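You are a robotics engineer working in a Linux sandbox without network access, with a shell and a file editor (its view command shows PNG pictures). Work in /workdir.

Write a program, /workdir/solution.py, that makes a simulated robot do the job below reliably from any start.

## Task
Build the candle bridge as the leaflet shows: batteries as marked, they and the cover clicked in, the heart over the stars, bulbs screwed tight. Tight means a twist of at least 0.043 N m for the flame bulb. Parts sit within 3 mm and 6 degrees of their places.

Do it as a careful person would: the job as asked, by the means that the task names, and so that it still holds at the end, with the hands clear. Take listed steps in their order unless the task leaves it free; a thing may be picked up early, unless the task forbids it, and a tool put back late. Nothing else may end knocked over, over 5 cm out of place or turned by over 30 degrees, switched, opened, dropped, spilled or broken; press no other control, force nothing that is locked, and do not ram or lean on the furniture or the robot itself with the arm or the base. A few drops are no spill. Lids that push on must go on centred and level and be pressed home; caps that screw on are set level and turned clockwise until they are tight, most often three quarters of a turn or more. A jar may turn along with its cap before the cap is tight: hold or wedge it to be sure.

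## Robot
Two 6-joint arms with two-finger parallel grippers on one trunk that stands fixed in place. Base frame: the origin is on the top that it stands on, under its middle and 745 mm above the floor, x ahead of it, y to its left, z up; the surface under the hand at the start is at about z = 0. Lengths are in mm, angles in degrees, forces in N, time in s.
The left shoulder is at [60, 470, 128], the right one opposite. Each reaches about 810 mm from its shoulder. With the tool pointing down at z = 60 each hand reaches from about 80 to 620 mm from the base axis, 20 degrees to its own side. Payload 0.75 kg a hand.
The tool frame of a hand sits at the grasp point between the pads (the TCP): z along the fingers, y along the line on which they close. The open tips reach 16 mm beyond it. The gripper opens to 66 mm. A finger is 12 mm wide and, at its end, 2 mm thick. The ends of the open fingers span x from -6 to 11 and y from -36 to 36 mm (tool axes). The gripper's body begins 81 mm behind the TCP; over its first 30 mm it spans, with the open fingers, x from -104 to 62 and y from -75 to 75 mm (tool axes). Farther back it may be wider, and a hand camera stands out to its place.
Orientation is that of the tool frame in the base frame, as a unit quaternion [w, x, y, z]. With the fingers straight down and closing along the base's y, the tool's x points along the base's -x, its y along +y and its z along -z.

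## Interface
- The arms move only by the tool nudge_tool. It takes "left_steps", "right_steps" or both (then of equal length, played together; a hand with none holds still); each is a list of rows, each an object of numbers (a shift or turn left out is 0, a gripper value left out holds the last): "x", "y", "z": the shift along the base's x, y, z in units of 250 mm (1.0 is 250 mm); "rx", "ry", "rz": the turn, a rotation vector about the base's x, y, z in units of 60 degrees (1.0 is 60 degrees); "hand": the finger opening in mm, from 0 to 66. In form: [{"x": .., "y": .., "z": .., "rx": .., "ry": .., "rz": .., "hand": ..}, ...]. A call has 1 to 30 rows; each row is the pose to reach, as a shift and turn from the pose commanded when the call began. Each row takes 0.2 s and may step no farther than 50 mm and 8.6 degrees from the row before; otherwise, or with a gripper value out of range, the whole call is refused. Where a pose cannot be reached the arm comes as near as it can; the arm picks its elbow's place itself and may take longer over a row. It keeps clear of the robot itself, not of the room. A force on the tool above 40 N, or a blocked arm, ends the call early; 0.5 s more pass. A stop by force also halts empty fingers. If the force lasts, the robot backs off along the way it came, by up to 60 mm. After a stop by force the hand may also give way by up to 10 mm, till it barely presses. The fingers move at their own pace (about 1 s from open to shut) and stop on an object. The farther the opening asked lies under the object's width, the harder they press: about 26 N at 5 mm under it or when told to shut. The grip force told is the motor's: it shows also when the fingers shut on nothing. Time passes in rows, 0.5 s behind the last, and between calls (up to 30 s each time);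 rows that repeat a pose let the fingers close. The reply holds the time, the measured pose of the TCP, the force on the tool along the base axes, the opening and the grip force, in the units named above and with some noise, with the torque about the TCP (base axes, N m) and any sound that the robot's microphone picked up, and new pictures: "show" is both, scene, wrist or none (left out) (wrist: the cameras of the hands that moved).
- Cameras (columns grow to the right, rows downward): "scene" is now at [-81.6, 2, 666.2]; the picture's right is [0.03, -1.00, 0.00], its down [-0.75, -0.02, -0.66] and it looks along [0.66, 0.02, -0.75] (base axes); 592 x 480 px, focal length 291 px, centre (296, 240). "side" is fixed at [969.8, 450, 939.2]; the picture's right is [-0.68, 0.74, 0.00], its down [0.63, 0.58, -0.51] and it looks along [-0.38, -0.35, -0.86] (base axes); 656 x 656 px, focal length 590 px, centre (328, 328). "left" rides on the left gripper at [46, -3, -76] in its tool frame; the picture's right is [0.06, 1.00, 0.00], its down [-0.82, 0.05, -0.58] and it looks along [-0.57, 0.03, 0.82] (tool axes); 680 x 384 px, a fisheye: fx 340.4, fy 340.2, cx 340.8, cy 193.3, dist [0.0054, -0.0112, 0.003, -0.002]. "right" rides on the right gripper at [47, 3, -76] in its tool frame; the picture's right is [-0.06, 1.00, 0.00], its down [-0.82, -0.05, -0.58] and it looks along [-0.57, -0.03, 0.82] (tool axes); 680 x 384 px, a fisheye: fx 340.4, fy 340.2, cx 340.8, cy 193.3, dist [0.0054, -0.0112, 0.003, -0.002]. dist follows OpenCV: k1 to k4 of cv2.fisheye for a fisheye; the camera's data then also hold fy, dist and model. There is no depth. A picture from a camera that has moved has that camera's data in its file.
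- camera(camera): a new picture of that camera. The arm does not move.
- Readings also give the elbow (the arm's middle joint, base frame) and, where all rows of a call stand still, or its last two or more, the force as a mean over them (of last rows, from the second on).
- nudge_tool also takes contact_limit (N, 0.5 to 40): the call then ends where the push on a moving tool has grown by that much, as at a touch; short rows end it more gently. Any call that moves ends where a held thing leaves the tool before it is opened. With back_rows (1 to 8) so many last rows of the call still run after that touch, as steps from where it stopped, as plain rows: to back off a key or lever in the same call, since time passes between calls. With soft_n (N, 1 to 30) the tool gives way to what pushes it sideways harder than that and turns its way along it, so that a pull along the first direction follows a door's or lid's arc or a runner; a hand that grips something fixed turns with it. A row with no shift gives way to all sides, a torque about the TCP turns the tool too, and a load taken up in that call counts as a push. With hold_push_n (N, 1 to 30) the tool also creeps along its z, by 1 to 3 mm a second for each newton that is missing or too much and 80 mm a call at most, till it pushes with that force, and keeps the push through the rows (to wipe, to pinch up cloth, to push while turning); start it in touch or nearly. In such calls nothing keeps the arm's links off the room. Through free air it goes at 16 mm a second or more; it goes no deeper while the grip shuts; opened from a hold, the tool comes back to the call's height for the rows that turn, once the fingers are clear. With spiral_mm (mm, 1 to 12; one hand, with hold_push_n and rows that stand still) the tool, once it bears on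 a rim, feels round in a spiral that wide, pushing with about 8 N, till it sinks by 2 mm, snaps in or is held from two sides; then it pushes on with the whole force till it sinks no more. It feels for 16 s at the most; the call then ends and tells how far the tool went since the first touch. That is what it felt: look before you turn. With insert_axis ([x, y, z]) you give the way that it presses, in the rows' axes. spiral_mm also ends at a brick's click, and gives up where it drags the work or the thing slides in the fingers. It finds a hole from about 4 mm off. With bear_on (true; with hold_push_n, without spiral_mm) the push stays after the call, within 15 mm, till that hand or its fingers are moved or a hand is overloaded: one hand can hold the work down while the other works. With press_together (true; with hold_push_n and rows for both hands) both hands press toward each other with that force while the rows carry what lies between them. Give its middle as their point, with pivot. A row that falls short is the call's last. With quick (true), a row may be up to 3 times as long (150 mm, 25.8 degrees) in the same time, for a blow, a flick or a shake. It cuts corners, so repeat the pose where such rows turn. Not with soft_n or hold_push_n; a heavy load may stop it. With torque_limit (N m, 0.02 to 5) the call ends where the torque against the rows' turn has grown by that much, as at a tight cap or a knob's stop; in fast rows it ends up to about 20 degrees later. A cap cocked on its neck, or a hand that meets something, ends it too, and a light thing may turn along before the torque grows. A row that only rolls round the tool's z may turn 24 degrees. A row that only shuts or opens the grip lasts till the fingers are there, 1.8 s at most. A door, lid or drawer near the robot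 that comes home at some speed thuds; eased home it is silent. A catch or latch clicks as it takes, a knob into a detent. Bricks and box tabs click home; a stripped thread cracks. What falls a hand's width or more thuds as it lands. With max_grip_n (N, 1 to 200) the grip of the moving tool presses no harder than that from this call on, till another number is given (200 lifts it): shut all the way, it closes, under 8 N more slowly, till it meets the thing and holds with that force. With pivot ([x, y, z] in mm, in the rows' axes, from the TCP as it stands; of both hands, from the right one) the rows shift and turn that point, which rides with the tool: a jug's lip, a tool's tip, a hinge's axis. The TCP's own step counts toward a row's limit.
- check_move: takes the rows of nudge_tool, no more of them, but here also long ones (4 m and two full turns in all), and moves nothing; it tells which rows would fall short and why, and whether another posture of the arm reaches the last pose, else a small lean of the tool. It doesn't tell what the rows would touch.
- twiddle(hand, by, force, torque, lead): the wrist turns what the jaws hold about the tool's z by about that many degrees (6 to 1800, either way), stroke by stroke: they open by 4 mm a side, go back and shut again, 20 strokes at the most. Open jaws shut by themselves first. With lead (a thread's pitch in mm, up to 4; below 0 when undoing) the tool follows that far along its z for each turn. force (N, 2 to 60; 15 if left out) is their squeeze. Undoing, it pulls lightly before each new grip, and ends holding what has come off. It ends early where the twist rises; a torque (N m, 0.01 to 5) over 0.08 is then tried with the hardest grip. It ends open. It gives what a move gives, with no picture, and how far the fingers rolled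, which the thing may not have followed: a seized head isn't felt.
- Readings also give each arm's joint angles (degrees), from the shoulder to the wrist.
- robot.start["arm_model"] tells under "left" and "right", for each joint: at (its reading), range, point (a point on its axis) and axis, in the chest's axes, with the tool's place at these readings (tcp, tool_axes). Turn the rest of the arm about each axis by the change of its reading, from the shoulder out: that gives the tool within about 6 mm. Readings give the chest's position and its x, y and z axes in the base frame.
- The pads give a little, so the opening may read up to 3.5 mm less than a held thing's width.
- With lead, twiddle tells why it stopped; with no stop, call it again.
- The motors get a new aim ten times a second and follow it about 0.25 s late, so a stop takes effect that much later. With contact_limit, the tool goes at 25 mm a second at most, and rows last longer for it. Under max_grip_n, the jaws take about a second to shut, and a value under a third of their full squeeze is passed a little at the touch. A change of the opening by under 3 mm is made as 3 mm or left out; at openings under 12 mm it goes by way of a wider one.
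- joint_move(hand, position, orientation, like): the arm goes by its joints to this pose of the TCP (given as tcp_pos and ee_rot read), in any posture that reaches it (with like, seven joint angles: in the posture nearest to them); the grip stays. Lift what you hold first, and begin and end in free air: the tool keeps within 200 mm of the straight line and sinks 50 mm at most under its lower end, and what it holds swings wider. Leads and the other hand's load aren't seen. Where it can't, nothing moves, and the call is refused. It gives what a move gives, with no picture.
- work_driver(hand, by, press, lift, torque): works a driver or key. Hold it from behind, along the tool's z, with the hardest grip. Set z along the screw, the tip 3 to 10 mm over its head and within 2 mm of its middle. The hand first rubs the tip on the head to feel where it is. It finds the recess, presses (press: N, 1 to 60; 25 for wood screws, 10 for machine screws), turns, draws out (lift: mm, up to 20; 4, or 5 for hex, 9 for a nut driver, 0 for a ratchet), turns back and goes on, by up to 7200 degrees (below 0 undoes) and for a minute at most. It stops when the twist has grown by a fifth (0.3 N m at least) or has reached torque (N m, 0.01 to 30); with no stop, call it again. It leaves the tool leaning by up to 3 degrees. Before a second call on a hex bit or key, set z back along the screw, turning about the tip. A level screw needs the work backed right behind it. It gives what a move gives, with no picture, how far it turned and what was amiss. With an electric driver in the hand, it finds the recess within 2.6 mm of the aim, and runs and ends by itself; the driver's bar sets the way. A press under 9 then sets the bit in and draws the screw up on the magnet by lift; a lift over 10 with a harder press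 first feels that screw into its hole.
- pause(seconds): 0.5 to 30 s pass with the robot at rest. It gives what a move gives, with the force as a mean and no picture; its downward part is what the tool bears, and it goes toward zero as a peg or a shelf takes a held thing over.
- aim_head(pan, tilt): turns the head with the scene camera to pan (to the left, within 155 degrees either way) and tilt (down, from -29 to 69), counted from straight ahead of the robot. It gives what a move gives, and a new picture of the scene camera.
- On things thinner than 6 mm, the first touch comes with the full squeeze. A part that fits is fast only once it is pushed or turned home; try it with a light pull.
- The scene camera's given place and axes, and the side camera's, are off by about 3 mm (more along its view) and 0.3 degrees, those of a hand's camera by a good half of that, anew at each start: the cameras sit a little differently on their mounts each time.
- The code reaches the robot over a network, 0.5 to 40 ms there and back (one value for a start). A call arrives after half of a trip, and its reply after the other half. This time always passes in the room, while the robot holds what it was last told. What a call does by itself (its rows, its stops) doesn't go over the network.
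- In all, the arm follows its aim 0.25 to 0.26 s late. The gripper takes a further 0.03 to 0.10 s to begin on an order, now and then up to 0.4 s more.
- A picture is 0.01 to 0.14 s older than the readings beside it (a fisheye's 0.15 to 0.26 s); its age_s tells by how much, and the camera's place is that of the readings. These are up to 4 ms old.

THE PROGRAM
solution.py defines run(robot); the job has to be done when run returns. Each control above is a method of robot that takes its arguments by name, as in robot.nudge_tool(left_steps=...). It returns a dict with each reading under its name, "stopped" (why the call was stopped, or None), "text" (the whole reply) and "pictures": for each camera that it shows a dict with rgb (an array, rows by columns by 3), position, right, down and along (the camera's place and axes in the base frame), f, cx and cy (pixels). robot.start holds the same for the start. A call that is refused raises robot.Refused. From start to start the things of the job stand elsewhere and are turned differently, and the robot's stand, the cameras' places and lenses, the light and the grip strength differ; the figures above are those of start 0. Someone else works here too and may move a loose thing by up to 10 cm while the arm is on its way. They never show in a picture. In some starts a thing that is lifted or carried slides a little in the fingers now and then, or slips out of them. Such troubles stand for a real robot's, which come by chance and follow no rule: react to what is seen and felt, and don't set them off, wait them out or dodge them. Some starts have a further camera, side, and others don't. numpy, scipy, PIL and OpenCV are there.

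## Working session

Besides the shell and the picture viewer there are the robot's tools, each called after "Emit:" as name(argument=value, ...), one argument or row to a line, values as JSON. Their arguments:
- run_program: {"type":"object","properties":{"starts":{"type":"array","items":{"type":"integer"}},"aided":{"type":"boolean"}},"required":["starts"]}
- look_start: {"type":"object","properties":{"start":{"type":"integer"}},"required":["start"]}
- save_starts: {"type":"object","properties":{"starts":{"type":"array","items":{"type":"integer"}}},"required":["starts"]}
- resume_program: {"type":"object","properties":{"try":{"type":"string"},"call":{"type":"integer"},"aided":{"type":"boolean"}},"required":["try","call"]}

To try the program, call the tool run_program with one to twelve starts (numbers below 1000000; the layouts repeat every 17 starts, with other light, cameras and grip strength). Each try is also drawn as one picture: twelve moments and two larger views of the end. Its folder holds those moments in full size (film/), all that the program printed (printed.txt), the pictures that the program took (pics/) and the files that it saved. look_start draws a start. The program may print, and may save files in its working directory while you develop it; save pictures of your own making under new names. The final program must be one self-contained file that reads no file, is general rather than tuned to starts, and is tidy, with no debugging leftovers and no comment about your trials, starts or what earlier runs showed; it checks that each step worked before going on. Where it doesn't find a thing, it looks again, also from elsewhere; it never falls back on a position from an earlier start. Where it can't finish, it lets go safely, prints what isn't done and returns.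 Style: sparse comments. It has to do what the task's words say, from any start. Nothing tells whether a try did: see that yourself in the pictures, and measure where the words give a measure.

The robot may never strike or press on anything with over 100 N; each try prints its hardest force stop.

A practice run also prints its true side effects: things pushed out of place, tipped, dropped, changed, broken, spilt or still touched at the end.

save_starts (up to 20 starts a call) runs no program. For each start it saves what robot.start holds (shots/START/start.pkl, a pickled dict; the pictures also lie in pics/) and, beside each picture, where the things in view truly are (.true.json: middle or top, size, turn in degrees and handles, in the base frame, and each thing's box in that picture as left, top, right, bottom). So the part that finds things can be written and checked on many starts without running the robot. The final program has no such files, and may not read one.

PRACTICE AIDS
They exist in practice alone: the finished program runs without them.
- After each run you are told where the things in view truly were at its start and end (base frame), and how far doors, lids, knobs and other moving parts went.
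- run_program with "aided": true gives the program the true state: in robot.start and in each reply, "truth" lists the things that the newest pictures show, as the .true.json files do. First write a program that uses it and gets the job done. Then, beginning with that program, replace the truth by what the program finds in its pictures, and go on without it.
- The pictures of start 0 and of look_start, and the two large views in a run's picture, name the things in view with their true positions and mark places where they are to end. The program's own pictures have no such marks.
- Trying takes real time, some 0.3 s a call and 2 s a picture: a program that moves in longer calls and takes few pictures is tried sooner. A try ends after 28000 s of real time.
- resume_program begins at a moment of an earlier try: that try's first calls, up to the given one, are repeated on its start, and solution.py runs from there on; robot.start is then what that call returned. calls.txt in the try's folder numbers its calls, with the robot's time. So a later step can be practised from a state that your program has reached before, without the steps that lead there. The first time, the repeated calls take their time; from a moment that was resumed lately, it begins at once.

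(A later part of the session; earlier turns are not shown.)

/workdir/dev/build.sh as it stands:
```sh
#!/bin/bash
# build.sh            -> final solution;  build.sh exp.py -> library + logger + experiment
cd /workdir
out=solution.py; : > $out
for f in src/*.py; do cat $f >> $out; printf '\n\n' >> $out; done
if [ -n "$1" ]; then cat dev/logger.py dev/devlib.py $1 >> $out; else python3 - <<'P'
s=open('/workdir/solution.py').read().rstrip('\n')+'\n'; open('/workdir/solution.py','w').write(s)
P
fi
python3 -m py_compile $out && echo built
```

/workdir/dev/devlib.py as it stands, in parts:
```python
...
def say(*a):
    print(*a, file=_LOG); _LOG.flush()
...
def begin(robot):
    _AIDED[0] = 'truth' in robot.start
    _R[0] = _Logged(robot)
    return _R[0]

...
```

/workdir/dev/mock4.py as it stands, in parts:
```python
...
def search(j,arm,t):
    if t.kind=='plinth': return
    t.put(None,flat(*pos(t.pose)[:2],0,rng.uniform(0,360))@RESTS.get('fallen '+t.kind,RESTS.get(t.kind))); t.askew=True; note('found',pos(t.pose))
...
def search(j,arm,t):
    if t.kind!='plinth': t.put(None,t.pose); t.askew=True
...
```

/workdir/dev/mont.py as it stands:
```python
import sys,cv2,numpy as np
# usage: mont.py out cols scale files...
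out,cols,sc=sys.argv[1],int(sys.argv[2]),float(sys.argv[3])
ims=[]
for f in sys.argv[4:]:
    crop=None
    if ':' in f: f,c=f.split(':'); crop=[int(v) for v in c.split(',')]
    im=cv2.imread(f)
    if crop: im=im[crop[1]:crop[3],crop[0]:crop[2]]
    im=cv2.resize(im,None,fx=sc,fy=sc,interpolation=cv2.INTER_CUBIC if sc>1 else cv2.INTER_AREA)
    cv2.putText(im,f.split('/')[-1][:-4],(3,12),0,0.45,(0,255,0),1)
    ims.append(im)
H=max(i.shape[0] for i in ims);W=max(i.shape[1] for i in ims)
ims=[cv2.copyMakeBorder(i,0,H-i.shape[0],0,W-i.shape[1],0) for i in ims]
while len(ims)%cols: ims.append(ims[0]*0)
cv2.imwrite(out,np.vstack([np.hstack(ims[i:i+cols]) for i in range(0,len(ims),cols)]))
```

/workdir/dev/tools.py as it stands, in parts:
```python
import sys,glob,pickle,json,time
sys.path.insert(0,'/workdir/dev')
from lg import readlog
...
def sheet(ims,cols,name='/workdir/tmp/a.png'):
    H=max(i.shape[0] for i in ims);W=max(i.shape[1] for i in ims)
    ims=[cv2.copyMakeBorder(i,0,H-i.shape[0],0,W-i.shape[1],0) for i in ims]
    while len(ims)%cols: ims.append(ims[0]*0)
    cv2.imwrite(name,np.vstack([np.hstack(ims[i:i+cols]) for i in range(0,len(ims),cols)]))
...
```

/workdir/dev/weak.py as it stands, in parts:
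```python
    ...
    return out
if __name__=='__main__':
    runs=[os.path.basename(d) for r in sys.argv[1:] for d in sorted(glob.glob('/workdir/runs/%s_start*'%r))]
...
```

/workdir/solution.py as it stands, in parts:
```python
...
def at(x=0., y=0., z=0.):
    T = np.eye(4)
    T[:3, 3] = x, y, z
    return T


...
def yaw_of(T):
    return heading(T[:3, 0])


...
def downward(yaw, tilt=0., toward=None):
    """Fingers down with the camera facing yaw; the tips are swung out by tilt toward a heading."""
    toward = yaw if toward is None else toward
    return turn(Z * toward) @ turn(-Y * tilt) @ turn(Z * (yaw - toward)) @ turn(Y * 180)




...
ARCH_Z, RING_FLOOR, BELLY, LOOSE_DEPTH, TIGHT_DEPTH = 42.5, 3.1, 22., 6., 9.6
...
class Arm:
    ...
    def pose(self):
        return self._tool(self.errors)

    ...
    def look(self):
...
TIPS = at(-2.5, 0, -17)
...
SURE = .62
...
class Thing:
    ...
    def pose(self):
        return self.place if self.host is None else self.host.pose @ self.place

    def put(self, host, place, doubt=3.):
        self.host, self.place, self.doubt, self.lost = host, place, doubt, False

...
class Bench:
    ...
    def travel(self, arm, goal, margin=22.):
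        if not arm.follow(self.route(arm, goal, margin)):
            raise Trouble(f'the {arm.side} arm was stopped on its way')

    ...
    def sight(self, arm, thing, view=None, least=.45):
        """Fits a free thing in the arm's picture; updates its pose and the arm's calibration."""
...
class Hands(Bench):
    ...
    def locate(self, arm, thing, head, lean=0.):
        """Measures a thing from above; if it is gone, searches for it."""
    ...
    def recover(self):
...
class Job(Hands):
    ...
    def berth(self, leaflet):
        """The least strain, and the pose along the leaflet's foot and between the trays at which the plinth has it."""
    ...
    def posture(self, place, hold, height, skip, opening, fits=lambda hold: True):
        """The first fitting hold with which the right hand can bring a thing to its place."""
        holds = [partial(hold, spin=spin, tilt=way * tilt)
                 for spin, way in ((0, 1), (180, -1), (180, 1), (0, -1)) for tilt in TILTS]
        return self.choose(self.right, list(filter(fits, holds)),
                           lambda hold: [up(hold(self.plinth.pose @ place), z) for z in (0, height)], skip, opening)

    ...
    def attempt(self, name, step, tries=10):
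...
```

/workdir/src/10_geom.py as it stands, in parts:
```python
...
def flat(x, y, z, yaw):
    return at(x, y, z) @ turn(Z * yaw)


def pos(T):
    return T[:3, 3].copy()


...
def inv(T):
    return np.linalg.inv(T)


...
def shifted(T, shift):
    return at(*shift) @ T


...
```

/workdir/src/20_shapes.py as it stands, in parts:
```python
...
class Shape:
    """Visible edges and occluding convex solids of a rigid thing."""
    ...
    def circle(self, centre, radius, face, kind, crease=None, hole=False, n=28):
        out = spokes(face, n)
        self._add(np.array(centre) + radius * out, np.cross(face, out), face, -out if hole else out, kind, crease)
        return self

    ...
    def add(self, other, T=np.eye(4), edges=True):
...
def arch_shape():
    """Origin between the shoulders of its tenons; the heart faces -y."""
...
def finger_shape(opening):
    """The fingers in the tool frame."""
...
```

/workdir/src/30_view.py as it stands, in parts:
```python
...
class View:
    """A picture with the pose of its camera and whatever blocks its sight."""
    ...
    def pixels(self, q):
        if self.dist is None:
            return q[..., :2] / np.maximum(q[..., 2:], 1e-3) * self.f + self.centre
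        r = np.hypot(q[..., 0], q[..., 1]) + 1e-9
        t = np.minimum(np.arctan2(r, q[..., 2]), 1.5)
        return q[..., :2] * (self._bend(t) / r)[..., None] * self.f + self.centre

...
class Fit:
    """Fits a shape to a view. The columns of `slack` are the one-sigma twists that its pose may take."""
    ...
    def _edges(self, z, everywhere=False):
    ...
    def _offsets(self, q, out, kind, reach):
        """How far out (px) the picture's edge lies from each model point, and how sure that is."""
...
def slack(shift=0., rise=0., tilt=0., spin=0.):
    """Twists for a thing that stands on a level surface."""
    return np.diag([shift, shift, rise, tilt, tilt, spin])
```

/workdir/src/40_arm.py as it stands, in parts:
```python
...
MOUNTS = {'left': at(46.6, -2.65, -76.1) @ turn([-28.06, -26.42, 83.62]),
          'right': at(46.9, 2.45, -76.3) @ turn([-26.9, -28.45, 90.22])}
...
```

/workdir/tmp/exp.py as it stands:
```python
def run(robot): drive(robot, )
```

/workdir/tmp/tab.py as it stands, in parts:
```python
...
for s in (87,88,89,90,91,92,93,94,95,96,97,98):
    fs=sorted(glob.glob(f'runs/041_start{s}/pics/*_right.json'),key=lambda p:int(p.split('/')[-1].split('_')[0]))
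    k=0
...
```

View /workdir/tmp/m.png

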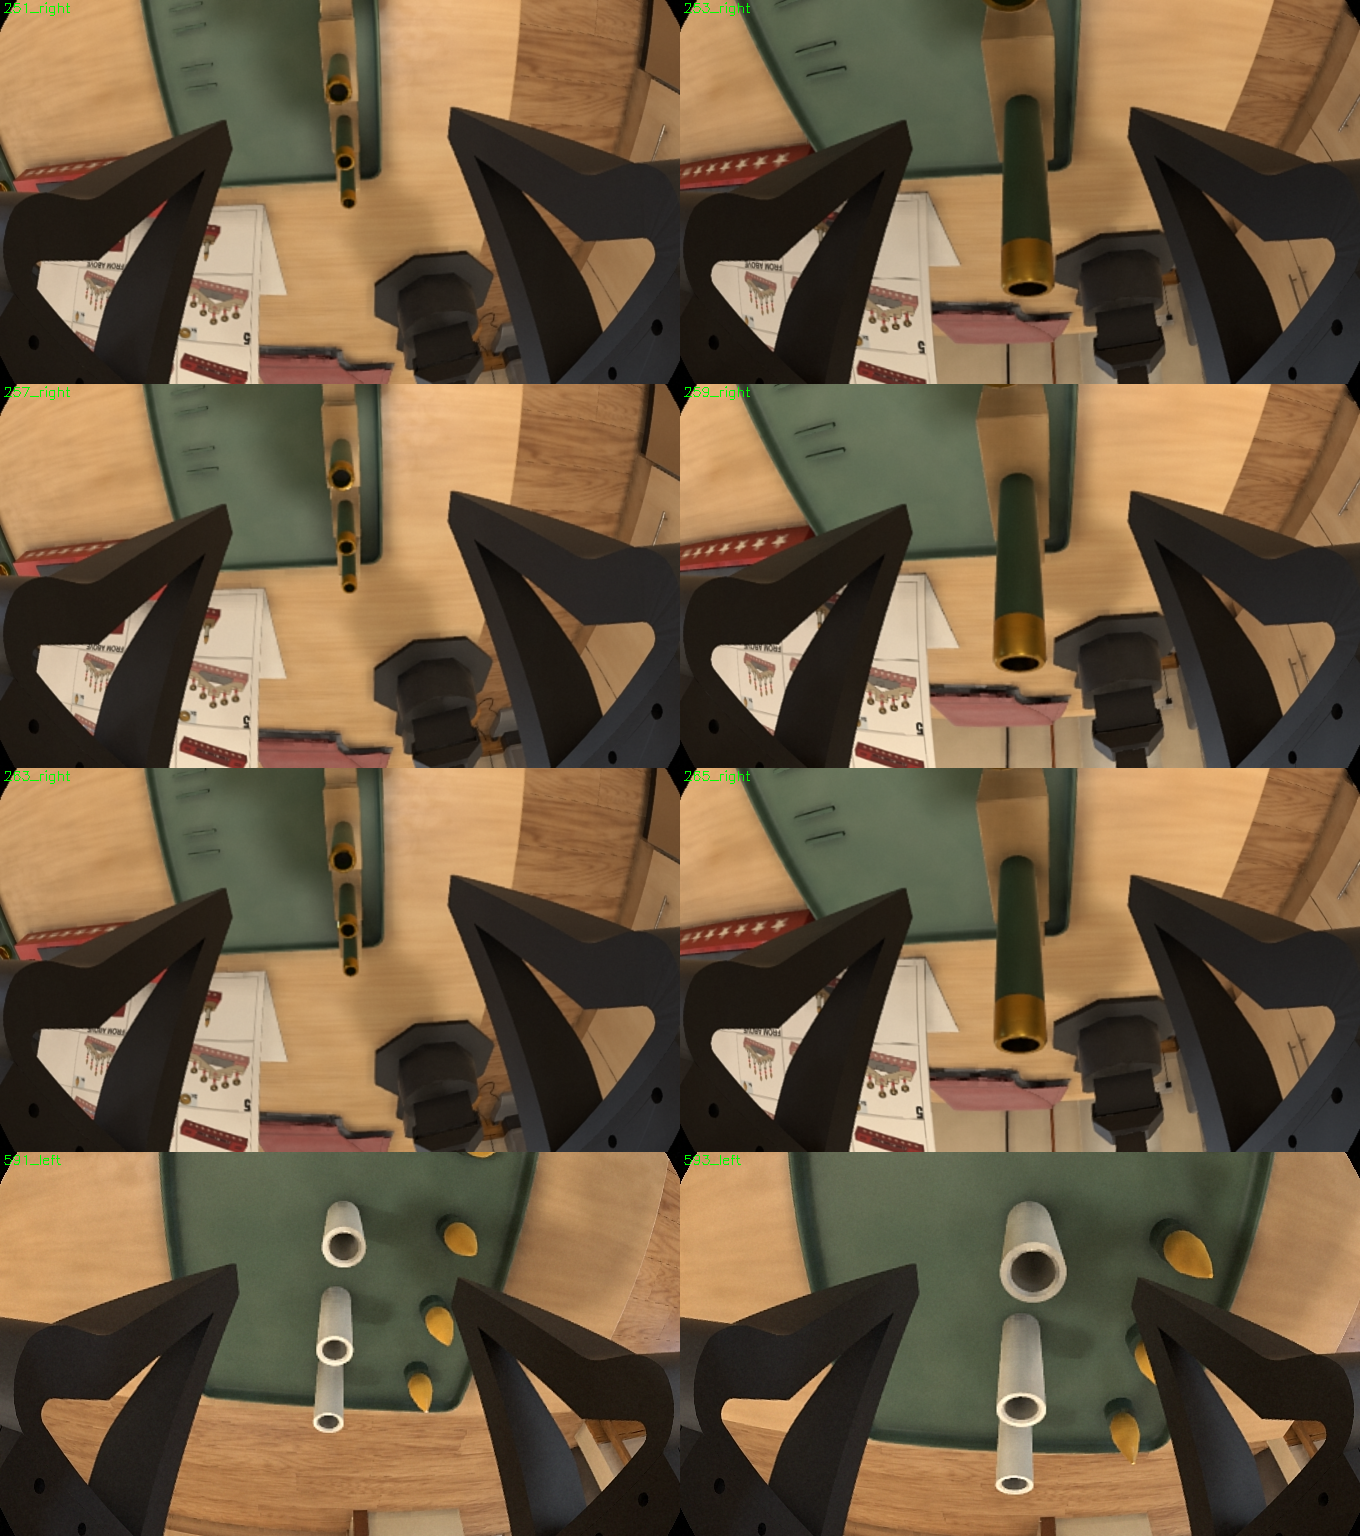

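```bash
cd /workdir; cat > tmp/q.py <<'E'
import glob,re,numpy as np,collections
v=collections.defaultdict(list)
for f in sorted(glob.glob('/workdir/runs/03[1-9]_start*/notes.txt')+glob.glob('/workdir/runs/04*_start*/notes.txt')):
    step=None;prev=''
    for l in open(f):
        if l.startswith('STEP'): step=l[5:].strip()
        if step and 'fit<sight<need' in l and 'travel<grasp' in prev:
            m=re.search(r'(\d+)/(\d+)(?: wk (\S+))?',l); v[step.split()[0]].append((round(int(m[1])/max(1,int(m[2])),2),float(m[3] or 'nan'),int(m[2]),f.split('/')[-2]))
        prev=l
for k,a in v.items():
    sh=np.array([x[0] for x in a]); wk=np.array([x[1] for x in a]); wk=wk[wk==wk]
    print(k,len(a),'share',np.percentile(sh,[0,2,10,50]).round(2),'weakest',len(wk),np.percentile(wk,[0,2,10,50]).round(2) if len(wk) else '')
print(sorted(v['arch'],key=lambda x:x[0])[:8]); print(sorted([x for x in v['arch'] if x[1]==x[1]],key=lambda x:x[1])[:8])
E
python3 tmp/q.py; sed -n 64,80p dev/tools.py; sed -n '/^class View/,/^class Fit/p' src/30_view.py; grep -n "def arch_shape" -A24 src/20_shapes.py
```

```text
plinth 120 share [0.15 0.25 0.83 0.96] weakest 50 [0.11 0.5  0.63 0.89]
battery 383 share [0.03 0.74 0.89 0.98] weakest 159 [0.26 0.52 0.74 0.89]
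cover 97 share [0.1  0.22 0.77 0.85] weakest 35 [0.08 0.11 0.4  0.61]
arch 72 share [0.31 0.34 0.81 0.86] weakest 16 [0.34 0.35 0.42 0.66]
ring 181 share [0.   0.76 0.83 0.88] weakest 21 [0.01 0.29 0.74 0.81]
sleeve 205 share [0.7  0.76 0.77 0.81] weakest 44 [0.54 0.57 0.61 0.66]
bulb 236 share [0.57 0.89 1.   1.  ] weakest 44 [0.78 0.79 0.84 0.93]
tightening 2 share [1. 1. 1. 1.] weakest 2 [0.75 0.75 0.75 0.76]
[(0.31, nan, 131, '031_start39'), (0.34, nan, 257, '031_start39'), (0.35, nan, 133, '031_start39'), (0.7, nan, 120, '032_start10'), (0.79, nan, 172, '031_start49'), (0.79, nan, 136, '032_start6'), (0.81, nan, 142, '032_start11'), (0.81, nan, 128, '032_start12')]
[(0.93, 0.34, 122, '038_start74'), (0.89, 0.36, 122, '039_start78'), (0.86, 0.49, 166, '038_start67'), (0.86, 0.5, 166, '038_start65'), (0.86, 0.6, 141, '038_start64'), (0.87, 0.6, 135, '038_start69'), (0.83, 0.63, 276, '038_start63'), (0.87, 0.65, 217, '038_start73')]
class _U(pickle.Unpickler):
    def persistent_load(self, n): return globals()[n]
def loadjob(path):
    return _U(open('/workdir/runs/' + path + '.ckpt', 'rb')).load()
class Replay:
    """feeds logged pictures to an arm's look()"""
    def __init__(s): s.rep=None
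    def camera(s, camera): return s.rep
def views(run, job, side):
    arm=getattr(job,side); arm.robot=Replay()
    for i,(n,k,r) in enumerate(readlog('/workdir/runs/'+run)):
        if r and side+'_tcp_pos' in r: arm.take(r)
        if n=='camera' and k['camera']==side:
            arm.robot.rep=r; yield i,arm.look()
def resid(f,s=2,gamma=.6,gain=6):
    v=f.view; im=draw(v,[],s=s,gamma=gamma); q,out,kind,_=f._edges(f.z); off,sure=f._offsets(q,out,kind,2.5)
    u=v.pixels(q); n=unit(v.pixels(q+.2*out)-u)
class View:
    """A picture with the pose of its camera and whatever blocks its sight."""

    def __init__(self, picture):
        self.rgb = picture['rgb'].astype(np.float32)
        u, _, v = np.linalg.svd(np.c_[picture['right'], picture['down'], picture['along']])
        self.pose = at(*picture['position'])
        self.pose[:3, :3] = u @ v
        self.f = np.array([picture['f'], picture.get('fy', picture['f'])])
        self.centre = np.array([picture['cx'], picture['cy']]) - .5
        self.dist = picture.get('dist')
        self.log = np.log(cv2.GaussianBlur(self.rgb, (0, 0), .8) + 12)
        self.blocker = Shape()
        self.doubt = np.zeros((6, 0))
        self._slopes = {}

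    def _bend(self, t):
        return t * (1 + t * t * np.polyval(self.dist[::-1], t * t))

    def pixels(self, q):
        if self.dist is None:
            return q[..., :2] / np.maximum(q[..., 2:], 1e-3) * self.f + self.centre
        r = np.hypot(q[..., 0], q[..., 1]) + 1e-9
        t = np.minimum(np.arctan2(r, q[..., 2]), 1.5)
        return q[..., :2] * (self._bend(t) / r)[..., None] * self.f + self.centre

    def project(self, points):
        return self.pixels(carry(inv(self.pose), points))

    def mm_per_px(self, q):
        return np.linalg.norm(q, axis=-1) / self.f[0]

    def rays(self, uv):
        m = (np.asarray(uv, float) - self.centre) / self.f
        r = np.linalg.norm(m, axis=-1, keepdims=True) + 1e-9
        t = np.arctan(r) if self.dist is None else r
        for _ in range(0 if self.dist is None else 4):
            t = t + r - self._bend(t)
        return np.concatenate([m / r * np.sin(t), np.cos(t)], -1) @ self.pose[:3, :3].T

    def inside(self, uv, rim=4):
        h, w = self.rgb.shape[:2]
        ok = (uv[..., 0] > rim) & (uv[..., 0] < w - 1 - rim) & (uv[..., 1] > rim) & (uv[..., 1] < h - 1 - rim)
        return ok if self.dist is None else ok & (np.linalg.norm(uv - self.centre, axis=-1) < 355)

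    def clear(self, q):
        """Which points (camera frame) the picture can show."""
        return self.inside(self.pixels(q)) & ~self.blocker.hides(np.zeros(3), q, spare=0, grow=1.2)

    def slopes(self, blur):
        if blur not in self._slopes:
            smooth = cv2.GaussianBlur(self.log, (0, 0), blur)
            self._slopes[blur] = [np.gradient(smooth, axis=a) * 2.5 * np.hypot(blur, 1.3) for a in (1, 0)]
        return self._slopes[blur]

    def sample(self, image, uv):
        uv = uv.astype(np.float32)
        return cv2.remap(image, uv[..., 0], uv[..., 1], cv2.INTER_LINEAR, borderMode=cv2.BORDER_REPLICATE)


class Fit:
224:def arch_shape():
225-    """Origin between the shoulders of its tenons; the heart faces -y."""
226-    s = Shape()
227-    half = [(0, 67.3), (113.3, 0), (154.8, 0), (154.8, 34), (90, 34), (90, 69), (30, 69), (30, 104)]
228-    profile = half + [(-x, z) for x, z in half[:0:-1]]
229-    for y in (-11.85, 11.85):
230-        s.outline([(x, y, z) for x, z in profile], Y * np.sign(y), ANY, ANY, gap=5)
231-    for (x, long), z in zip(((-122.4, 64.8), (-60, 60), (0, 60), (60, 60), (122.4, 64.8)), STEPS):
232-        s.outline(rectangle(x, long, 23.7, z), Z, ANY, gap=5, skip=(3,) if x > 0 else (1,) if x < 0 else ())
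233-    for sign in (-1, 1):
234-        for piece in ([(0, 67.3), (30, 49.5), (30, 104), (0, 104)], [(30, 49.5), (90, 13.8), (90, 69), (30, 69)],
235-                      [(90, 13.8), (113.3, 0), (154.8, 0), (154.8, 34), (90, 34)]):
236-            s.solid([(sign * x, y, z) for x, z in piece for y in (-11.85, 11.85)])
237-        s.block((sign * 135 - 15.1, -9, -TENON), (sign * 135 + 15.1, 9, 0), ANY, gap=2)
238-    for x, z in zip(POSTS, STEPS):
239-        s.add(post_shape(), at(x, 0, z))
240-    return s
241-
242-
243-def tray_shape():
244-    s = Shape()
245-    for axis, along, a, b in ((X, Y, TRAY_LONG / 2, TRAY_WIDE / 2), (Y, X, TRAY_WIDE / 2, TRAY_LONG / 2)):
246-        for out in (axis, -axis):
247-            ends = [out * a + along * (b - 20) * k for k in (-1, 1)]
248-            wall = unit(out - .35 * Z)
```

```bash
cd /workdir; cat > tmp/q2.py <<'E'
import sys; sys.path.insert(0,'/workdir/dev')
from tools import *
import re
def load(f,side='right'):
    j=json.load(open(f+'.json')); j['rgb']=cv2.imread(f+'.png')[:,:,::-1]; v=View(j)
    v.blocker=Shape().add(finger_shape(66),inv(MOUNTS[side])); return v
def num(f): return int(re.findall(r'(\d+)_[a-z]+\.json',f)[0])
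def closeups(run):
    out=[]
    for f in sorted(glob.glob(run+'/pics/*_right.json'),key=num):
        p=json.load(open(f))['position']
        if 200<num(f)<480 and p[1]<-290 and 205<p[2]<255: out.append(f[:-5])
    return out
def show(f):
    v=f.view; im=cv2.resize((255*(v.rgb[:,:,::-1]/255.)**.75).astype(np.uint8),None,fx=2,fy=2,interpolation=cv2.INTER_CUBIC)
    q,out,kind,_=f._edges(f.z); off,sure=f._offsets(q,out,kind,2.5)
    for u,o,s in zip(v.pixels(q),off,sure):
        cv2.circle(im,tuple(int(x) for x in np.round(((u+.5)*2-.5)*8)),14,(0,255,0) if s>.3 and abs(o)<1.2 else (0,0,255) if s>.3 else (255,0,0),-1,cv2.LINE_AA,3)
    cv2.putText(im,'%d/%d %.2f'%(f.matched,f.seen,f.weakest),(500,30),0,.8,(255,255,255),2)
    return im[:640,480:900]
def arch_fit(v,guess):
    best=None
    for dx,dy in product((-12,0,12),(-12,0,12)):
        f=Fit(v,arch_shape(),shifted(guess,(dx,dy,0)),slack(8,8,4,4),camera=False)
        if best is None or f.matched-.4*f.seen>best.matched-.4*best.seen: best=f
    return Fit(v,arch_shape(),best.pose,slack(2,2,1,1),camera=False)
if __name__=='__main__':
    ims=[]
    for f in closeups('runs/045_start104'):
        fit=arch_fit(load(f),flat(478,-337,18+5,180)); print(f,fit.matched,fit.seen,fit.weakest,pos(fit.pose)); ims.append(show(fit))
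    sheet(ims,3)
E
python3 tmp/q2.py; grep -n "RESTS" src/20_shapes.py src/35_find.py | head -4; sed -n 217,222p src/20_shapes.py
```

```text
runs/045_start104/pics/253_right 122 156 0.6962127023893626 [ 481.83 -332.57   24.29]
runs/045_start104/pics/259_right 125 156 0.6150159878203011 [ 481.65 -332.45   23.68]
runs/045_start104/pics/265_right 125 156 0.635408088598964 [ 481.51 -332.43   24.42]
src/35_find.py:9:RESTS = {'battery': at(z=13), 'cover': at(z=4), 'arch': at(z=18.5), 'ring': at(), 'sleeve': at(), 'bulb': at(),
def post_shape():
    s = Shape().turned((0, 0, 0), Z, [(0, 6.5), (POST_TALL, 6.5)], None)
    s.turned((0, 0, 0), Z, [(1, 6.5), (58, 6.5)], ANY, solid=False).foot((0, 0, 0), 6.5, Z, DARK, 12)
    s.turned((0, 0, 0), Z, [(60, 6.5), (69.5, 6.5)], ANY, solid=False).foot((0, 0, 58.9), 6.5, Z, GOLD, 14)
    return s.circle((0, 0, POST_TALL), 4.65, Z, LIGHT, LIGHT, hole=True, n=24)
```

View /workdir/tmp/a.png

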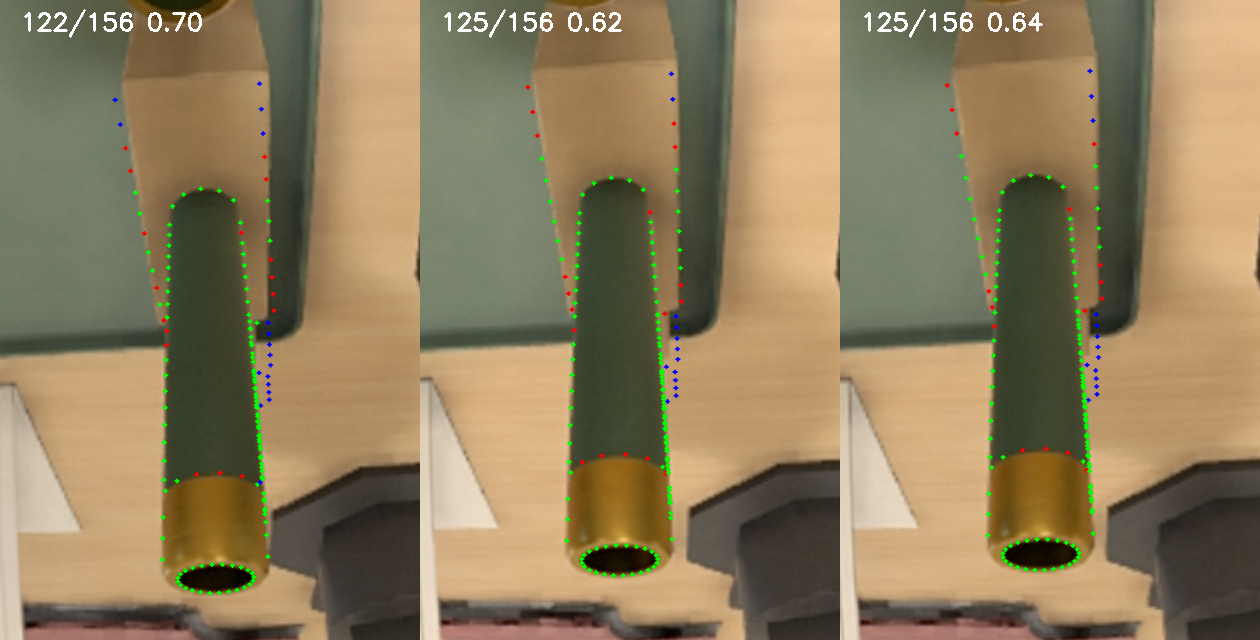

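```bash
cd /workdir; for r in 038_start74 039_start78 038_start67; do awk '/^STEP/{s=$2} s=="arch" && /fit<sight<need/ && p ~ /travel<grasp/ {print FILENAME, $0} {p=$0}' runs/$r/notes.txt | cut -c1-200; done; grep -n "weakest" src/*.py; grep -c "" /dev/null; python3 - <<'E'
import glob,re
# every sighting whose share passed but whose weakest was low
for f in sorted(glob.glob('/workdir/runs/03[89]_start*/notes.txt')+glob.glob('/workdir/runs/04*_start*/notes.txt')):
    step=None;prev=''
    for l in open(f):
        if l.startswith('STEP'): step=l[5:].strip()
        m=re.search(r'fit (\d+) fit<sight<(\w+) (\d+)/(\d+) wk (\S+)',l)
        if m and int(m[3])/max(1,int(m[4]))>=.62 and float(m[5])<.42: print(f.split('/')[-2],step,m[1],m[2],m[3],m[4],m[5],prev.split()[1][:28])
        prev=l
E
```

```text
runs/038_start74/notes.txt 377    fit 266 fit<sight<need 113/122 wk 0.34 moved [ 0.9 -0.4  0.  -0.   0.   0.3] cam [-0.2  0.   0.1  0.  -0.1 -0. ]
runs/039_start78/notes.txt 373    fit 695 fit<sight<need 109/122 wk 0.36 moved [ 0.3 -0.1 -0.1 -0.   0.   0.3] cam [-0.2 -0.2  1.6  0.2 -0.1  0. ]
runs/038_start67/notes.txt 276    fit 246 fit<sight<need 143/166 wk 0.49 moved [ 0.3 -0.1 -0.  -0.   0.   0.9] cam [-0.1 -0.4  0.5  0.2 -0.  -0.1]
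src/30_view.py:75:        self.seen = self.matched = self.weakest = 0
src/30_view.py:83:                best = merit, self.z, self.information, self.seen, self.matched, self.weakest
src/30_view.py:84:        _, self.z, self.information, self.seen, self.matched, self.weakest = best
src/30_view.py:188:        self.weakest = ((good @ facing + .5) / (facing.sum(0) + 1)).min()
src/45_bench.py:151:        if not fit.good(least, 20) or least >= SURE and fit.weakest < .3:
0
038_start64 battery 3 181 need 93 141 0.41 glide<go<tamp
038_start67 tightening bulb 2 286 find_bulb 320 463 0.41 fingers
038_start74 arch 266 need 113 122 0.34 travel<grasp<fit_arch
039_start76 cover 210 need 113 154 0.34 travel<overlook<locate
039_start76 cover 211 need 130 152 0.38 travel<grasp<take_cover
039_start78 battery 3 687 locate 32 49 0.37 travel<overlook<locate
039_start78 arch 695 need 109 122 0.36 travel<grasp<fit_arch
039_start80 battery 2 152 locate 24 33 0.38 travel<overlook<locate
039_start86 battery 2 471 need 46 68 0.37 travel<overlook<locate
043_start95 None 23 need 120 160 0.33 travel<overlook<locate
```

```bash
cd /workdir; python3 dev/mont.py tmp/m.png 3 1 runs/038_start74/fit266.jpg:480,0,900,700 runs/039_start78/fit695.jpg:480,0,900,700 runs/038_start67/fit246.jpg:480,0,900,700; grep -n "def circle" -A12 src/20_shapes.py; grep -n "def foot" -A10 src/20_shapes.py;  grep -n "def edges" -A32 src/20_shapes.py
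```

```text
52:    def circle(self, centre, radius, face, kind, crease=None, hole=False, n=28):
53-        out = spokes(face, n)
54-        self._add(np.array(centre) + radius * out, np.cross(face, out), face, -out if hole else out, kind, crease)
55-        return self
56-
57-    def foot(self, centre, radius, axis, kind, n=28):
58-        """The far rim of a cylinder, seen past its wall."""
59-        out = spokes(axis, n)
60-        self._add(np.array(centre) + radius * out, np.cross(axis, out), out, -axis, kind, None)
61-        return self
62-
63-    def bulges(self, profile, kind, n=40):
64-        """The rims at which an upright body of revolution bends."""
57:    def foot(self, centre, radius, axis, kind, n=28):
58-        """The far rim of a cylinder, seen past its wall."""
59-        out = spokes(axis, n)
60-        self._add(np.array(centre) + radius * out, np.cross(axis, out), out, -axis, kind, None)
61-        return self
62-
63-    def bulges(self, profile, kind, n=40):
64-        """The rims at which an upright body of revolution bends."""
65-        out = spokes(Z, n)
66-        for (a, ra), (b, rb), (c, rc) in zip(profile, profile[1:], profile[2:]):
67-            below, above = unit(out * (b - a) + Z * (ra - rb)), unit(out * (c - b) + Z * (rb - rc))
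121:    def edges(self, eye):
122-        """Points on visible edges, the outward normals of their planes of sight, and their kinds."""
123-        found = []
124-        if self.sharp:
125-            s = np.vstack(self.sharp)
126-            p, along, face, side = s[:, 0:3], s[:, 3:6], s[:, 6:9], s[:, 9:12]
127-            sight = unit(eye - p)
128-            facing = (side * sight).sum(1)
129-            kind = np.where(facing > 0, s[:, 13], s[:, 12])
130-            kind = np.where((facing > 0) & (facing < .04) & (s[:, 12] != s[:, 13]), -1, kind)
131-            out = unit(np.cross(sight, along))
132-            across = np.cross(along, face)
133-            out *= np.sign((out * across).sum(1) * (across * side).sum(1))[:, None]
134-            found.append(np.c_[p, out, kind][((face * sight).sum(1) > .08) & (kind >= 0)])
135-        if self.round:
136-            s = np.vstack(self.round)
137-            centre, axis, r, slope = s[:, 0:3], s[:, 3:6], s[:, 6], s[:, 7]
138-            height = ((eye - centre) * axis).sum(1)
139-            radial = eye - centre - height[:, None] * axis
140-            c = (r + slope * height) / (np.linalg.norm(radial, axis=1) + 1e-9)
141-            for sign in (1, -1):
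142-                out = (c[:, None] * unit(radial)
143-                       + sign * np.sqrt(np.clip(1 - c * c, 0, 1))[:, None] * np.cross(axis, unit(radial)))
144-                found.append(np.c_[centre + r[:, None] * out, unit(out - slope[:, None] * axis), s[:, 8]][abs(c) < .97])
145-        e = np.vstack(found)
146-        e = e[~self.hides(eye, e[:, :3], grow=-.4)]
147-        return e[:, :3], e[:, 3:6], e[:, 6].astype(int)
148-
149-
150-def rectangle(x, length, width, z):
151-    return [(x + a * length / 2, b * width / 2, z) for a, b in ((-1, -1), (1, -1), (1, 1), (-1, 1))]
152-
153-
```

View /workdir/tmp/m.png

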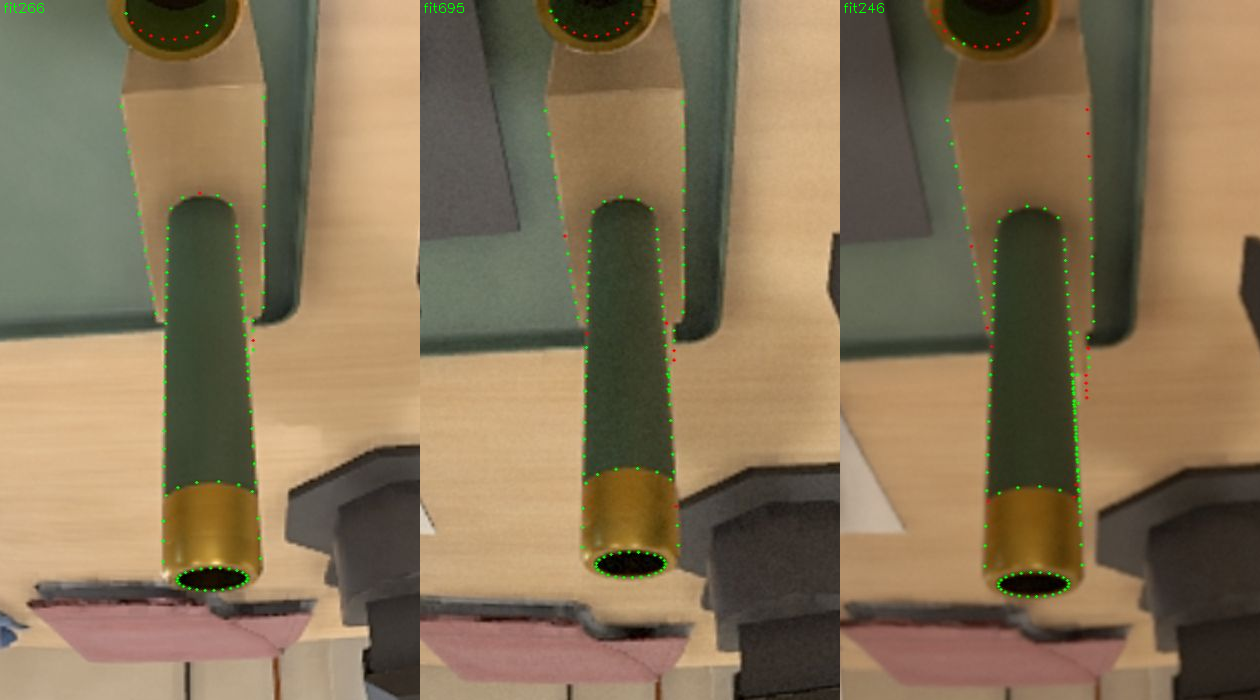

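```bash
cd /workdir; cat > tmp/expF.py <<'E'
def run(robot):
    robot = begin(robot); job = Job(robot); res = []
    try:
        with _ctx.redirect_stdout(_LOG):
            job.attempt('survey', job.survey); job.stars_outward = True
            job.plinth.put(None, job.berth(job.leaflet.pose)[1])
            arm, arch = job.right, job.arch
            job.attempt('heart', job.face_heart)
            def by_middle(T, spin, tilt): return T @ at(z=87) @ downward(spin, tilt) @ TIPS
            fits = []
            for k in range(5):
                job.locate(arm, arch, yaw_of(arch.pose))
                hold = job.posture(at(z=ARCH_Z), by_middle, 30, [arch], 24, partial(job.takes, arch))
                job.travel(arm, hold(arch.pose) @ at(z=-45))
                view = arm.look()
                fits.append(dict(rgb=view.rgb.astype(np.uint8), pose=view.pose.copy(), doubt=view.doubt.copy(), f=view.f, centre=view.centre, dist=view.dist, mount=arm.mount, opening=arm.opening, prior=arch.pose.copy(), d=arch.doubt))
                say('CLOSE'); res.append(int(job.sight(arm, arch, view, SURE) is not None))
                job.recover()
            pickle.dump(fits, open('close.pkl', 'wb'))
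    except Exception:
        say(_tb.format_exc()); print(_tb.format_exc()[-300:])
    print(res)
E
dev/build.sh tmp/expF.py
```

```text
built
```

Emit:
run_program(
  starts=[104,74,78,102],
  aided=true,
)

```text
start 104: the program ran to its end; ended at 87 s after 51 calls; force stops 0; side effects: none; picture: runs/047_start104/film.png
truly, at the start (base frame, mm): candle plinth middle [479.0, 62.0, 21.0], turned 93.0 degrees; stepped arch middle [478.0, -337.0, 101.0], turned -180.0 degrees; drip ring middle [598.0, 320.0, 10.0], turned 90.0 degrees; candle sleeve middle [598.0, 395.0, 37.0], turned 90.0 degrees; drip ring middle [534.0, 320.0, 10.0], turned 90.0 degrees; candle sleeve middle [534.0, 395.0, 37.0], turned 90.0 degrees; drip ring middle [470.0, 320.0, 10.0], turned 90.0 degrees; candle sleeve middle [470.0, 395.0, 37.0], turned 90.0 degrees; drip ring middle [406.0, 320.0, 10.0], turned 90.0 degrees; candle sleeve middle [406.0, 395.0, 37.0], turned 90.0 degrees; drip ring middle [342.0, 320.0, 10.0], turned 90.0 degrees; candle sleeve middle [342.0, 395.0, 37.0], turned 90.0 degrees; blue battery middle [594.0, -177.0, 17.0], turned 90.0 degrees; blue battery middle [524.0, -177.0, 17.0], turned 90.0 degrees; blue battery middle [454.0, -177.0, 17.0], turned 90.0 degrees; battery cover middle [478.0, -260.0, 15.0], turned -180.0 degrees
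truly, at the end (base frame, mm): candle plinth middle [479.0, 62.0, 21.0], turned 93.0 degrees; stepped arch middle [478.0, -337.0, 101.0], turned -180.0 degrees; drip ring middle [598.0, 320.0, 10.0], turned 90.0 degrees; candle sleeve middle [598.0, 395.0, 37.0], turned 90.0 degrees; drip ring middle [534.0, 320.0, 10.0], turned 90.0 degrees; candle sleeve middle [534.0, 395.0, 37.0], turned 90.0 degrees; drip ring middle [470.0, 320.0, 10.0], turned 90.0 degrees; candle sleeve middle [470.0, 395.0, 37.0], turned 90.0 degrees; drip ring middle [406.0, 320.0, 10.0], turned 90.0 degrees; candle sleeve middle [406.0, 395.0, 37.0], turned 90.0 degrees; drip ring middle [342.0, 320.0, 10.0], turned 90.0 degrees; candle sleeve middle [342.0, 395.0, 37.0], turned 90.0 degrees; blue battery middle [594.0, -177.0, 17.0], turned 90.0 degrees; blue battery middle [524.0, -177.0, 17.0], turned 90.0 degrees; blue battery middle [454.0, -177.0, 17.0], turned 90.0 degrees; battery cover middle [478.0, -260.0, 15.0], turned -180.0 degrees
[1, 1, 1, 1, 1]

start 74: the program ran to its end; ended at 112 s after 55 calls; force stops 0; side effects: none; picture: runs/047_start74/film.png
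truly, at the start (base frame, mm): candle plinth middle [491.0, 79.0, 21.0], turned 98.0 degrees; stepped arch middle [484.0, -327.0, 101.0], turned 179.0 degrees; drip ring middle [603.0, 321.0, 10.0], turned 89.0 degrees; candle sleeve middle [603.0, 396.0, 37.0], turned 89.0 degrees; drip ring middle [539.0, 322.0, 10.0], turned 89.0 degrees; candle sleeve middle [539.0, 397.0, 37.0], turned 89.0 degrees; drip ring middle [475.0, 323.0, 10.0], turned 89.0 degrees; candle sleeve middle [475.0, 398.0, 37.0], turned 89.0 degrees; drip ring middle [411.0, 324.0, 10.0], turned 89.0 degrees; candle sleeve middle [411.0, 399.0, 37.0], turned 89.0 degrees; drip ring middle [347.0, 324.0, 10.0], turned 89.0 degrees; candle sleeve middle [347.0, 399.0, 37.0], turned 89.0 degrees; blue battery middle [603.0, -169.0, 17.0], turned 89.0 degrees; blue battery middle [533.0, -168.0, 17.0], turned 89.0 degrees; blue battery middle [463.0, -167.0, 17.0], turned 89.0 degrees; battery cover middle [486.0, -250.0, 15.0], turned 179.0 degrees
truly, at the end (base frame, mm): candle plinth middle [491.0, 79.0, 21.0], turned 98.0 degrees; stepped arch middle [484.0, -327.0, 101.0], turned 179.0 degrees; drip ring middle [603.0, 321.0, 10.0], turned 89.0 degrees; candle sleeve middle [603.0, 396.0, 37.0], turned 89.0 degrees; drip ring middle [539.0, 322.0, 10.0], turned 89.0 degrees; candle sleeve middle [539.0, 397.0, 37.0], turned 89.0 degrees; drip ring middle [475.0, 323.0, 10.0], turned 89.0 degrees; candle sleeve middle [475.0, 398.0, 37.0], turned 89.0 degrees; drip ring middle [411.0, 324.0, 10.0], turned 89.0 degrees; candle sleeve middle [411.0, 399.0, 37.0], turned 89.0 degrees; drip ring middle [347.0, 324.0, 10.0], turned 89.0 degrees; candle sleeve middle [347.0, 399.0,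 37.0], turned 89.0 degrees; blue battery middle [603.0, -169.0, 17.0], turned 89.0 degrees; blue battery middle [533.0, -168.0, 17.0], turned 89.0 degrees; blue battery middle [463.0, -167.0, 17.0], turned 89.0 degrees; battery cover middle [486.0, -250.0, 15.0], turned 179.0 degrees
[1, 1, 1, 1, 1]

start 78: the program ran to its end; ended at 84 s after 51 calls; force stops 0; side effects: none; picture: runs/047_start78/film.png
truly, at the start (base frame, mm): candle plinth middle [423.0, 65.0, 21.0], turned 83.0 degrees; stepped arch middle [474.0, -346.0, 101.0], turned -178.0 degrees; drip ring middle [614.0, 331.0, 10.0], turned 94.0 degrees; candle sleeve middle [609.0, 406.0, 37.0], turned 94.0 degrees; drip ring middle [551.0, 326.0, 10.0], turned 94.0 degrees; candle sleeve middle [545.0, 401.0, 37.0], turned 94.0 degrees; drip ring middle [487.0, 321.0, 10.0], turned 94.0 degrees; candle sleeve middle [481.0, 396.0, 37.0], turned 94.0 degrees; drip ring middle [423.0, 317.0, 10.0], turned 94.0 degrees; candle sleeve middle [417.0, 391.0, 37.0], turned 94.0 degrees; drip ring middle [359.0, 312.0, 10.0], turned 94.0 degrees; candle sleeve middle [354.0, 387.0, 37.0], turned 94.0 degrees; blue battery middle [585.0, -182.0, 17.0], turned 92.0 degrees; blue battery middle [515.0, -184.0, 17.0], turned 92.0 degrees; blue battery middle [445.0, -187.0, 17.0], turned 92.0 degrees; battery cover middle [471.0, -269.0, 15.0], turned -178.0 degrees
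truly, at the end (base frame, mm): candle plinth middle [423.0, 65.0, 21.0], turned 83.0 degrees; stepped arch middle [474.0, -346.0, 101.0], turned -178.0 degrees; drip ring middle [614.0, 331.0, 10.0], turned 94.0 degrees; candle sleeve middle [609.0, 406.0, 37.0], turned 94.0 degrees; drip ring middle [551.0, 326.0, 10.0], turned 94.0 degrees; candle sleeve middle [545.0, 401.0, 37.0], turned 94.0 degrees; drip ring middle [487.0, 321.0, 10.0], turned 94.0 degrees; candle sleeve middle [481.0, 396.0, 37.0], turned 94.0 degrees; drip ring middle [423.0, 317.0, 10.0], turned 94.0 degrees; candle sleeve middle [417.0, 391.0, 37.0], turned 94.0 degrees; drip ring middle [359.0, 312.0, 10.0], turned 94.0 degrees; candle sleeve middle [354.0, 387.0, 37.0], turned 94.0 degrees; blue battery middle [585.0, -182.0, 17.0], turned 92.0 degrees; blue battery middle [515.0, -184.0, 17.0], turned 92.0 degrees; blue battery middle [445.0, -187.0, 17.0], turned 92.0 degrees; battery cover middle [471.0, -269.0, 15.0], turned -178.0 degrees
[1, 1, 1, 1, 1]

start 102: the program ran to its end; ended at 86 s after 51 calls; force stops 0; side effects: none; picture: runs/047_start102/film.png
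truly, at the start (base frame, mm): candle plinth middle [472.0, 70.0, 21.0], turned 94.0 degrees; stepped arch middle [475.0, -346.0, 101.0], turned -179.0 degrees; drip ring middle [590.0, 308.0, 10.0], turned 90.0 degrees; candle sleeve middle [590.0, 383.0, 37.0], turned 90.0 degrees; drip ring middle [526.0, 308.0, 10.0], turned 90.0 degrees; candle sleeve middle [526.0, 383.0, 37.0], turned 90.0 degrees; drip ring middle [462.0, 309.0, 10.0], turned 90.0 degrees; candle sleeve middle [462.0, 384.0, 37.0], turned 90.0 degrees; drip ring middle [398.0, 309.0, 10.0], turned 90.0 degrees; candle sleeve middle [398.0, 384.0, 37.0], turned 90.0 degrees; drip ring middle [334.0, 309.0, 10.0], turned 90.0 degrees; candle sleeve middle [334.0, 384.0, 37.0], turned 90.0 degrees; blue battery middle [589.0, -185.0, 17.0], turned 91.0 degrees; blue battery middle [519.0, -185.0, 17.0], turned 91.0 degrees; blue battery middle [449.0, -186.0, 17.0], turned 91.0 degrees; battery cover middle [474.0, -269.0, 15.0], turned -179.0 degrees
truly, at the end (base frame, mm): candle plinth middle [472.0, 70.0, 21.0], turned 94.0 degrees; stepped arch middle [475.0, -346.0, 101.0], turned -179.0 degrees; drip ring middle [590.0, 308.0, 10.0], turned 90.0 degrees; candle sleeve middle [590.0, 383.0, 37.0], turned 90.0 degrees; drip ring middle [526.0, 308.0, 10.0], turned 90.0 degrees; candle sleeve middle [526.0, 383.0, 37.0], turned 90.0 degrees; drip ring middle [462.0, 309.0, 10.0], turned 90.0 degrees; candle sleeve middle [462.0, 384.0, 37.0], turned 90.0 degrees; drip ring middle [398.0, 309.0, 10.0], turned 90.0 degrees; candle sleeve middle [398.0, 384.0, 37.0], turned 90.0 degrees; drip ring middle [334.0, 309.0, 10.0], turned 90.0 degrees; candle sleeve middle [334.0, 384.0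, 37.0], turned 90.0 degrees; blue battery middle [589.0, -185.0, 17.0], turned 91.0 degrees; blue battery middle [519.0, -185.0, 17.0], turned 91.0 degrees; blue battery middle [449.0, -186.0, 17.0], turned 91.0 degrees; battery cover middle [474.0, -269.0, 15.0], turned -179.0 degrees
[1, 1, 1, 1, 1]
```

```bash
cd /workdir; cp old/solution_045.py solution.py; for d in runs/047_*; do echo $d; grep -A1 CLOSE $d/notes.txt | grep fit | cut -c1-150; done
```

```text
runs/047_start102
25    fit 10 fit<sight<<module> 104/116 wk 0.44 moved [ 0.2 -0.2  0.  -0.   0.   0.3] cam [-0.2 -0.3  0.3  0.2 -0.2  0.1]
31    fit 12 fit<sight<<module> 108/123 wk 0.76 moved [-0.6 -0.2 -0.  -0.  -0.   0.2] cam [ 0.2 -0.2  0.4  0.1  0.   0. ]
37    fit 14 fit<sight<<module> 116/125 wk 0.89 moved [-0.7  0.1 -0.  -0.  -0.  -0.1] cam [ 0.1 -0.2  0.8  0.2  0.   0.1]
43    fit 16 fit<sight<<module> 108/113 wk 0.76 moved [ 0.1  0.1  0.  -0.   0.  -0. ] cam [-0.1 -0.1 -0.2  0.1 -0.1  0. ]
49    fit 18 fit<sight<<module> 106/116 wk 0.49 moved [-0.3  0.  -0.  -0.   0.   0.3] cam [-0.  -0.2  0.5  0.1 -0.1 -0. ]
runs/047_start104
25    fit 10 fit<sight<<module> 138/155 wk 0.47 moved [ 0.8  0.3  0.  -0.   0.   0.4] cam [-0.3 -0.3  0.1 -0.  -0.1 -0.1]
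31    fit 12 fit<sight<<module> 104/117 wk 0.44 moved [ 0.   0.1 -0.  -0.   0.   0.2] cam [-0.2 -0.3  0.7  0.1 -0.1  0. ]
37    fit 14 fit<sight<<module> 128/155 wk 0.33 moved [ 1.  -0.1  0.  -0.   0.   0.6] cam [-0.3 -0.2 -0.1  0.1 -0.  -0.1]
43    fit 16 fit<sight<<module> 102/114 wk 0.41 moved [1.1 0.  0.  0.  0.  0.1] cam [-0.4  0.1  0.1 -0.1 -0.2 -0. ]
49    fit 18 fit<sight<<module> 103/111 wk 0.81 moved [ 0.4  0.4 -0.  -0.   0.  -0. ] cam [-0.2 -0.1  0.7  0.  -0.1  0. ]
runs/047_start74
25    fit 10 fit<sight<<module> 119/138 wk 0.62 moved [ 0.2 -0.3 -0.  -0.   0.   0. ] cam [-0.1  0.1  0.1  0.1 -0.   0.1]
31    fit 12 fit<sight<<module> 116/138 wk 0.61 moved [-0.1 -0.5 -0.  -0.  -0.  -0. ] cam [-0.1  0.2  0.4  0.   0.   0. ]
37    fit 14 fit<sight<<module> 122/140 wk 0.62 moved [ 0.  -0.2 -0.  -0.   0.   0.1] cam [-0.1 -0.   0.7  0.1 -0.   0. ]
45    fit 16 fit<sight<<module> 249/286 wk 0.76 moved [-0.4  0.2 -0.   0.   0.  -0.2] cam [-0.2  0.3  0.2 -0.2 -0.2  0. ]
53    fit 18 fit<sight<<module> 113/136 wk 0.62 moved [ 0.1  0.1 -0.  -0.   0.   0. ] cam [-0.1 -0.1  0.6  0.1 -0.   0. ]
runs/047_start78
25    fit 10 fit<sight<<module> 111/121 wk 0.59 moved [ 0.1 -0.1 -0.  -0.   0.   0.3] cam [-0.2 -0.4  0.6  0.2 -0.1  0.1]
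31    fit 12 fit<sight<<module> 109/124 wk 0.44 moved [-0.3 -0.3 -0.  -0.   0.   0.3] cam [ 0.  -0.2  0.4  0.1 -0.1 -0. ]
37    fit 14 fit<sight<<module> 98/117 wk 0.36 moved [-0.1 -0.2 -0.  -0.   0.   0.2] cam [-0.1 -0.   0.5  0.1 -0.1 -0. ]
43    fit 16 fit<sight<<module> 104/119 wk 0.60 moved [-0.4 -0.3 -0.  -0.   0.   0.2] cam [ 0.1 -0.1  0.4  0.1 -0.  -0. ]
49    fit 18 fit<sight<<module> 106/123 wk 0.49 moved [-0.4 -0.2 -0.  -0.   0.   0.2] cam [-0.  -0.1  0.6  0.1 -0.1 -0. ]
```

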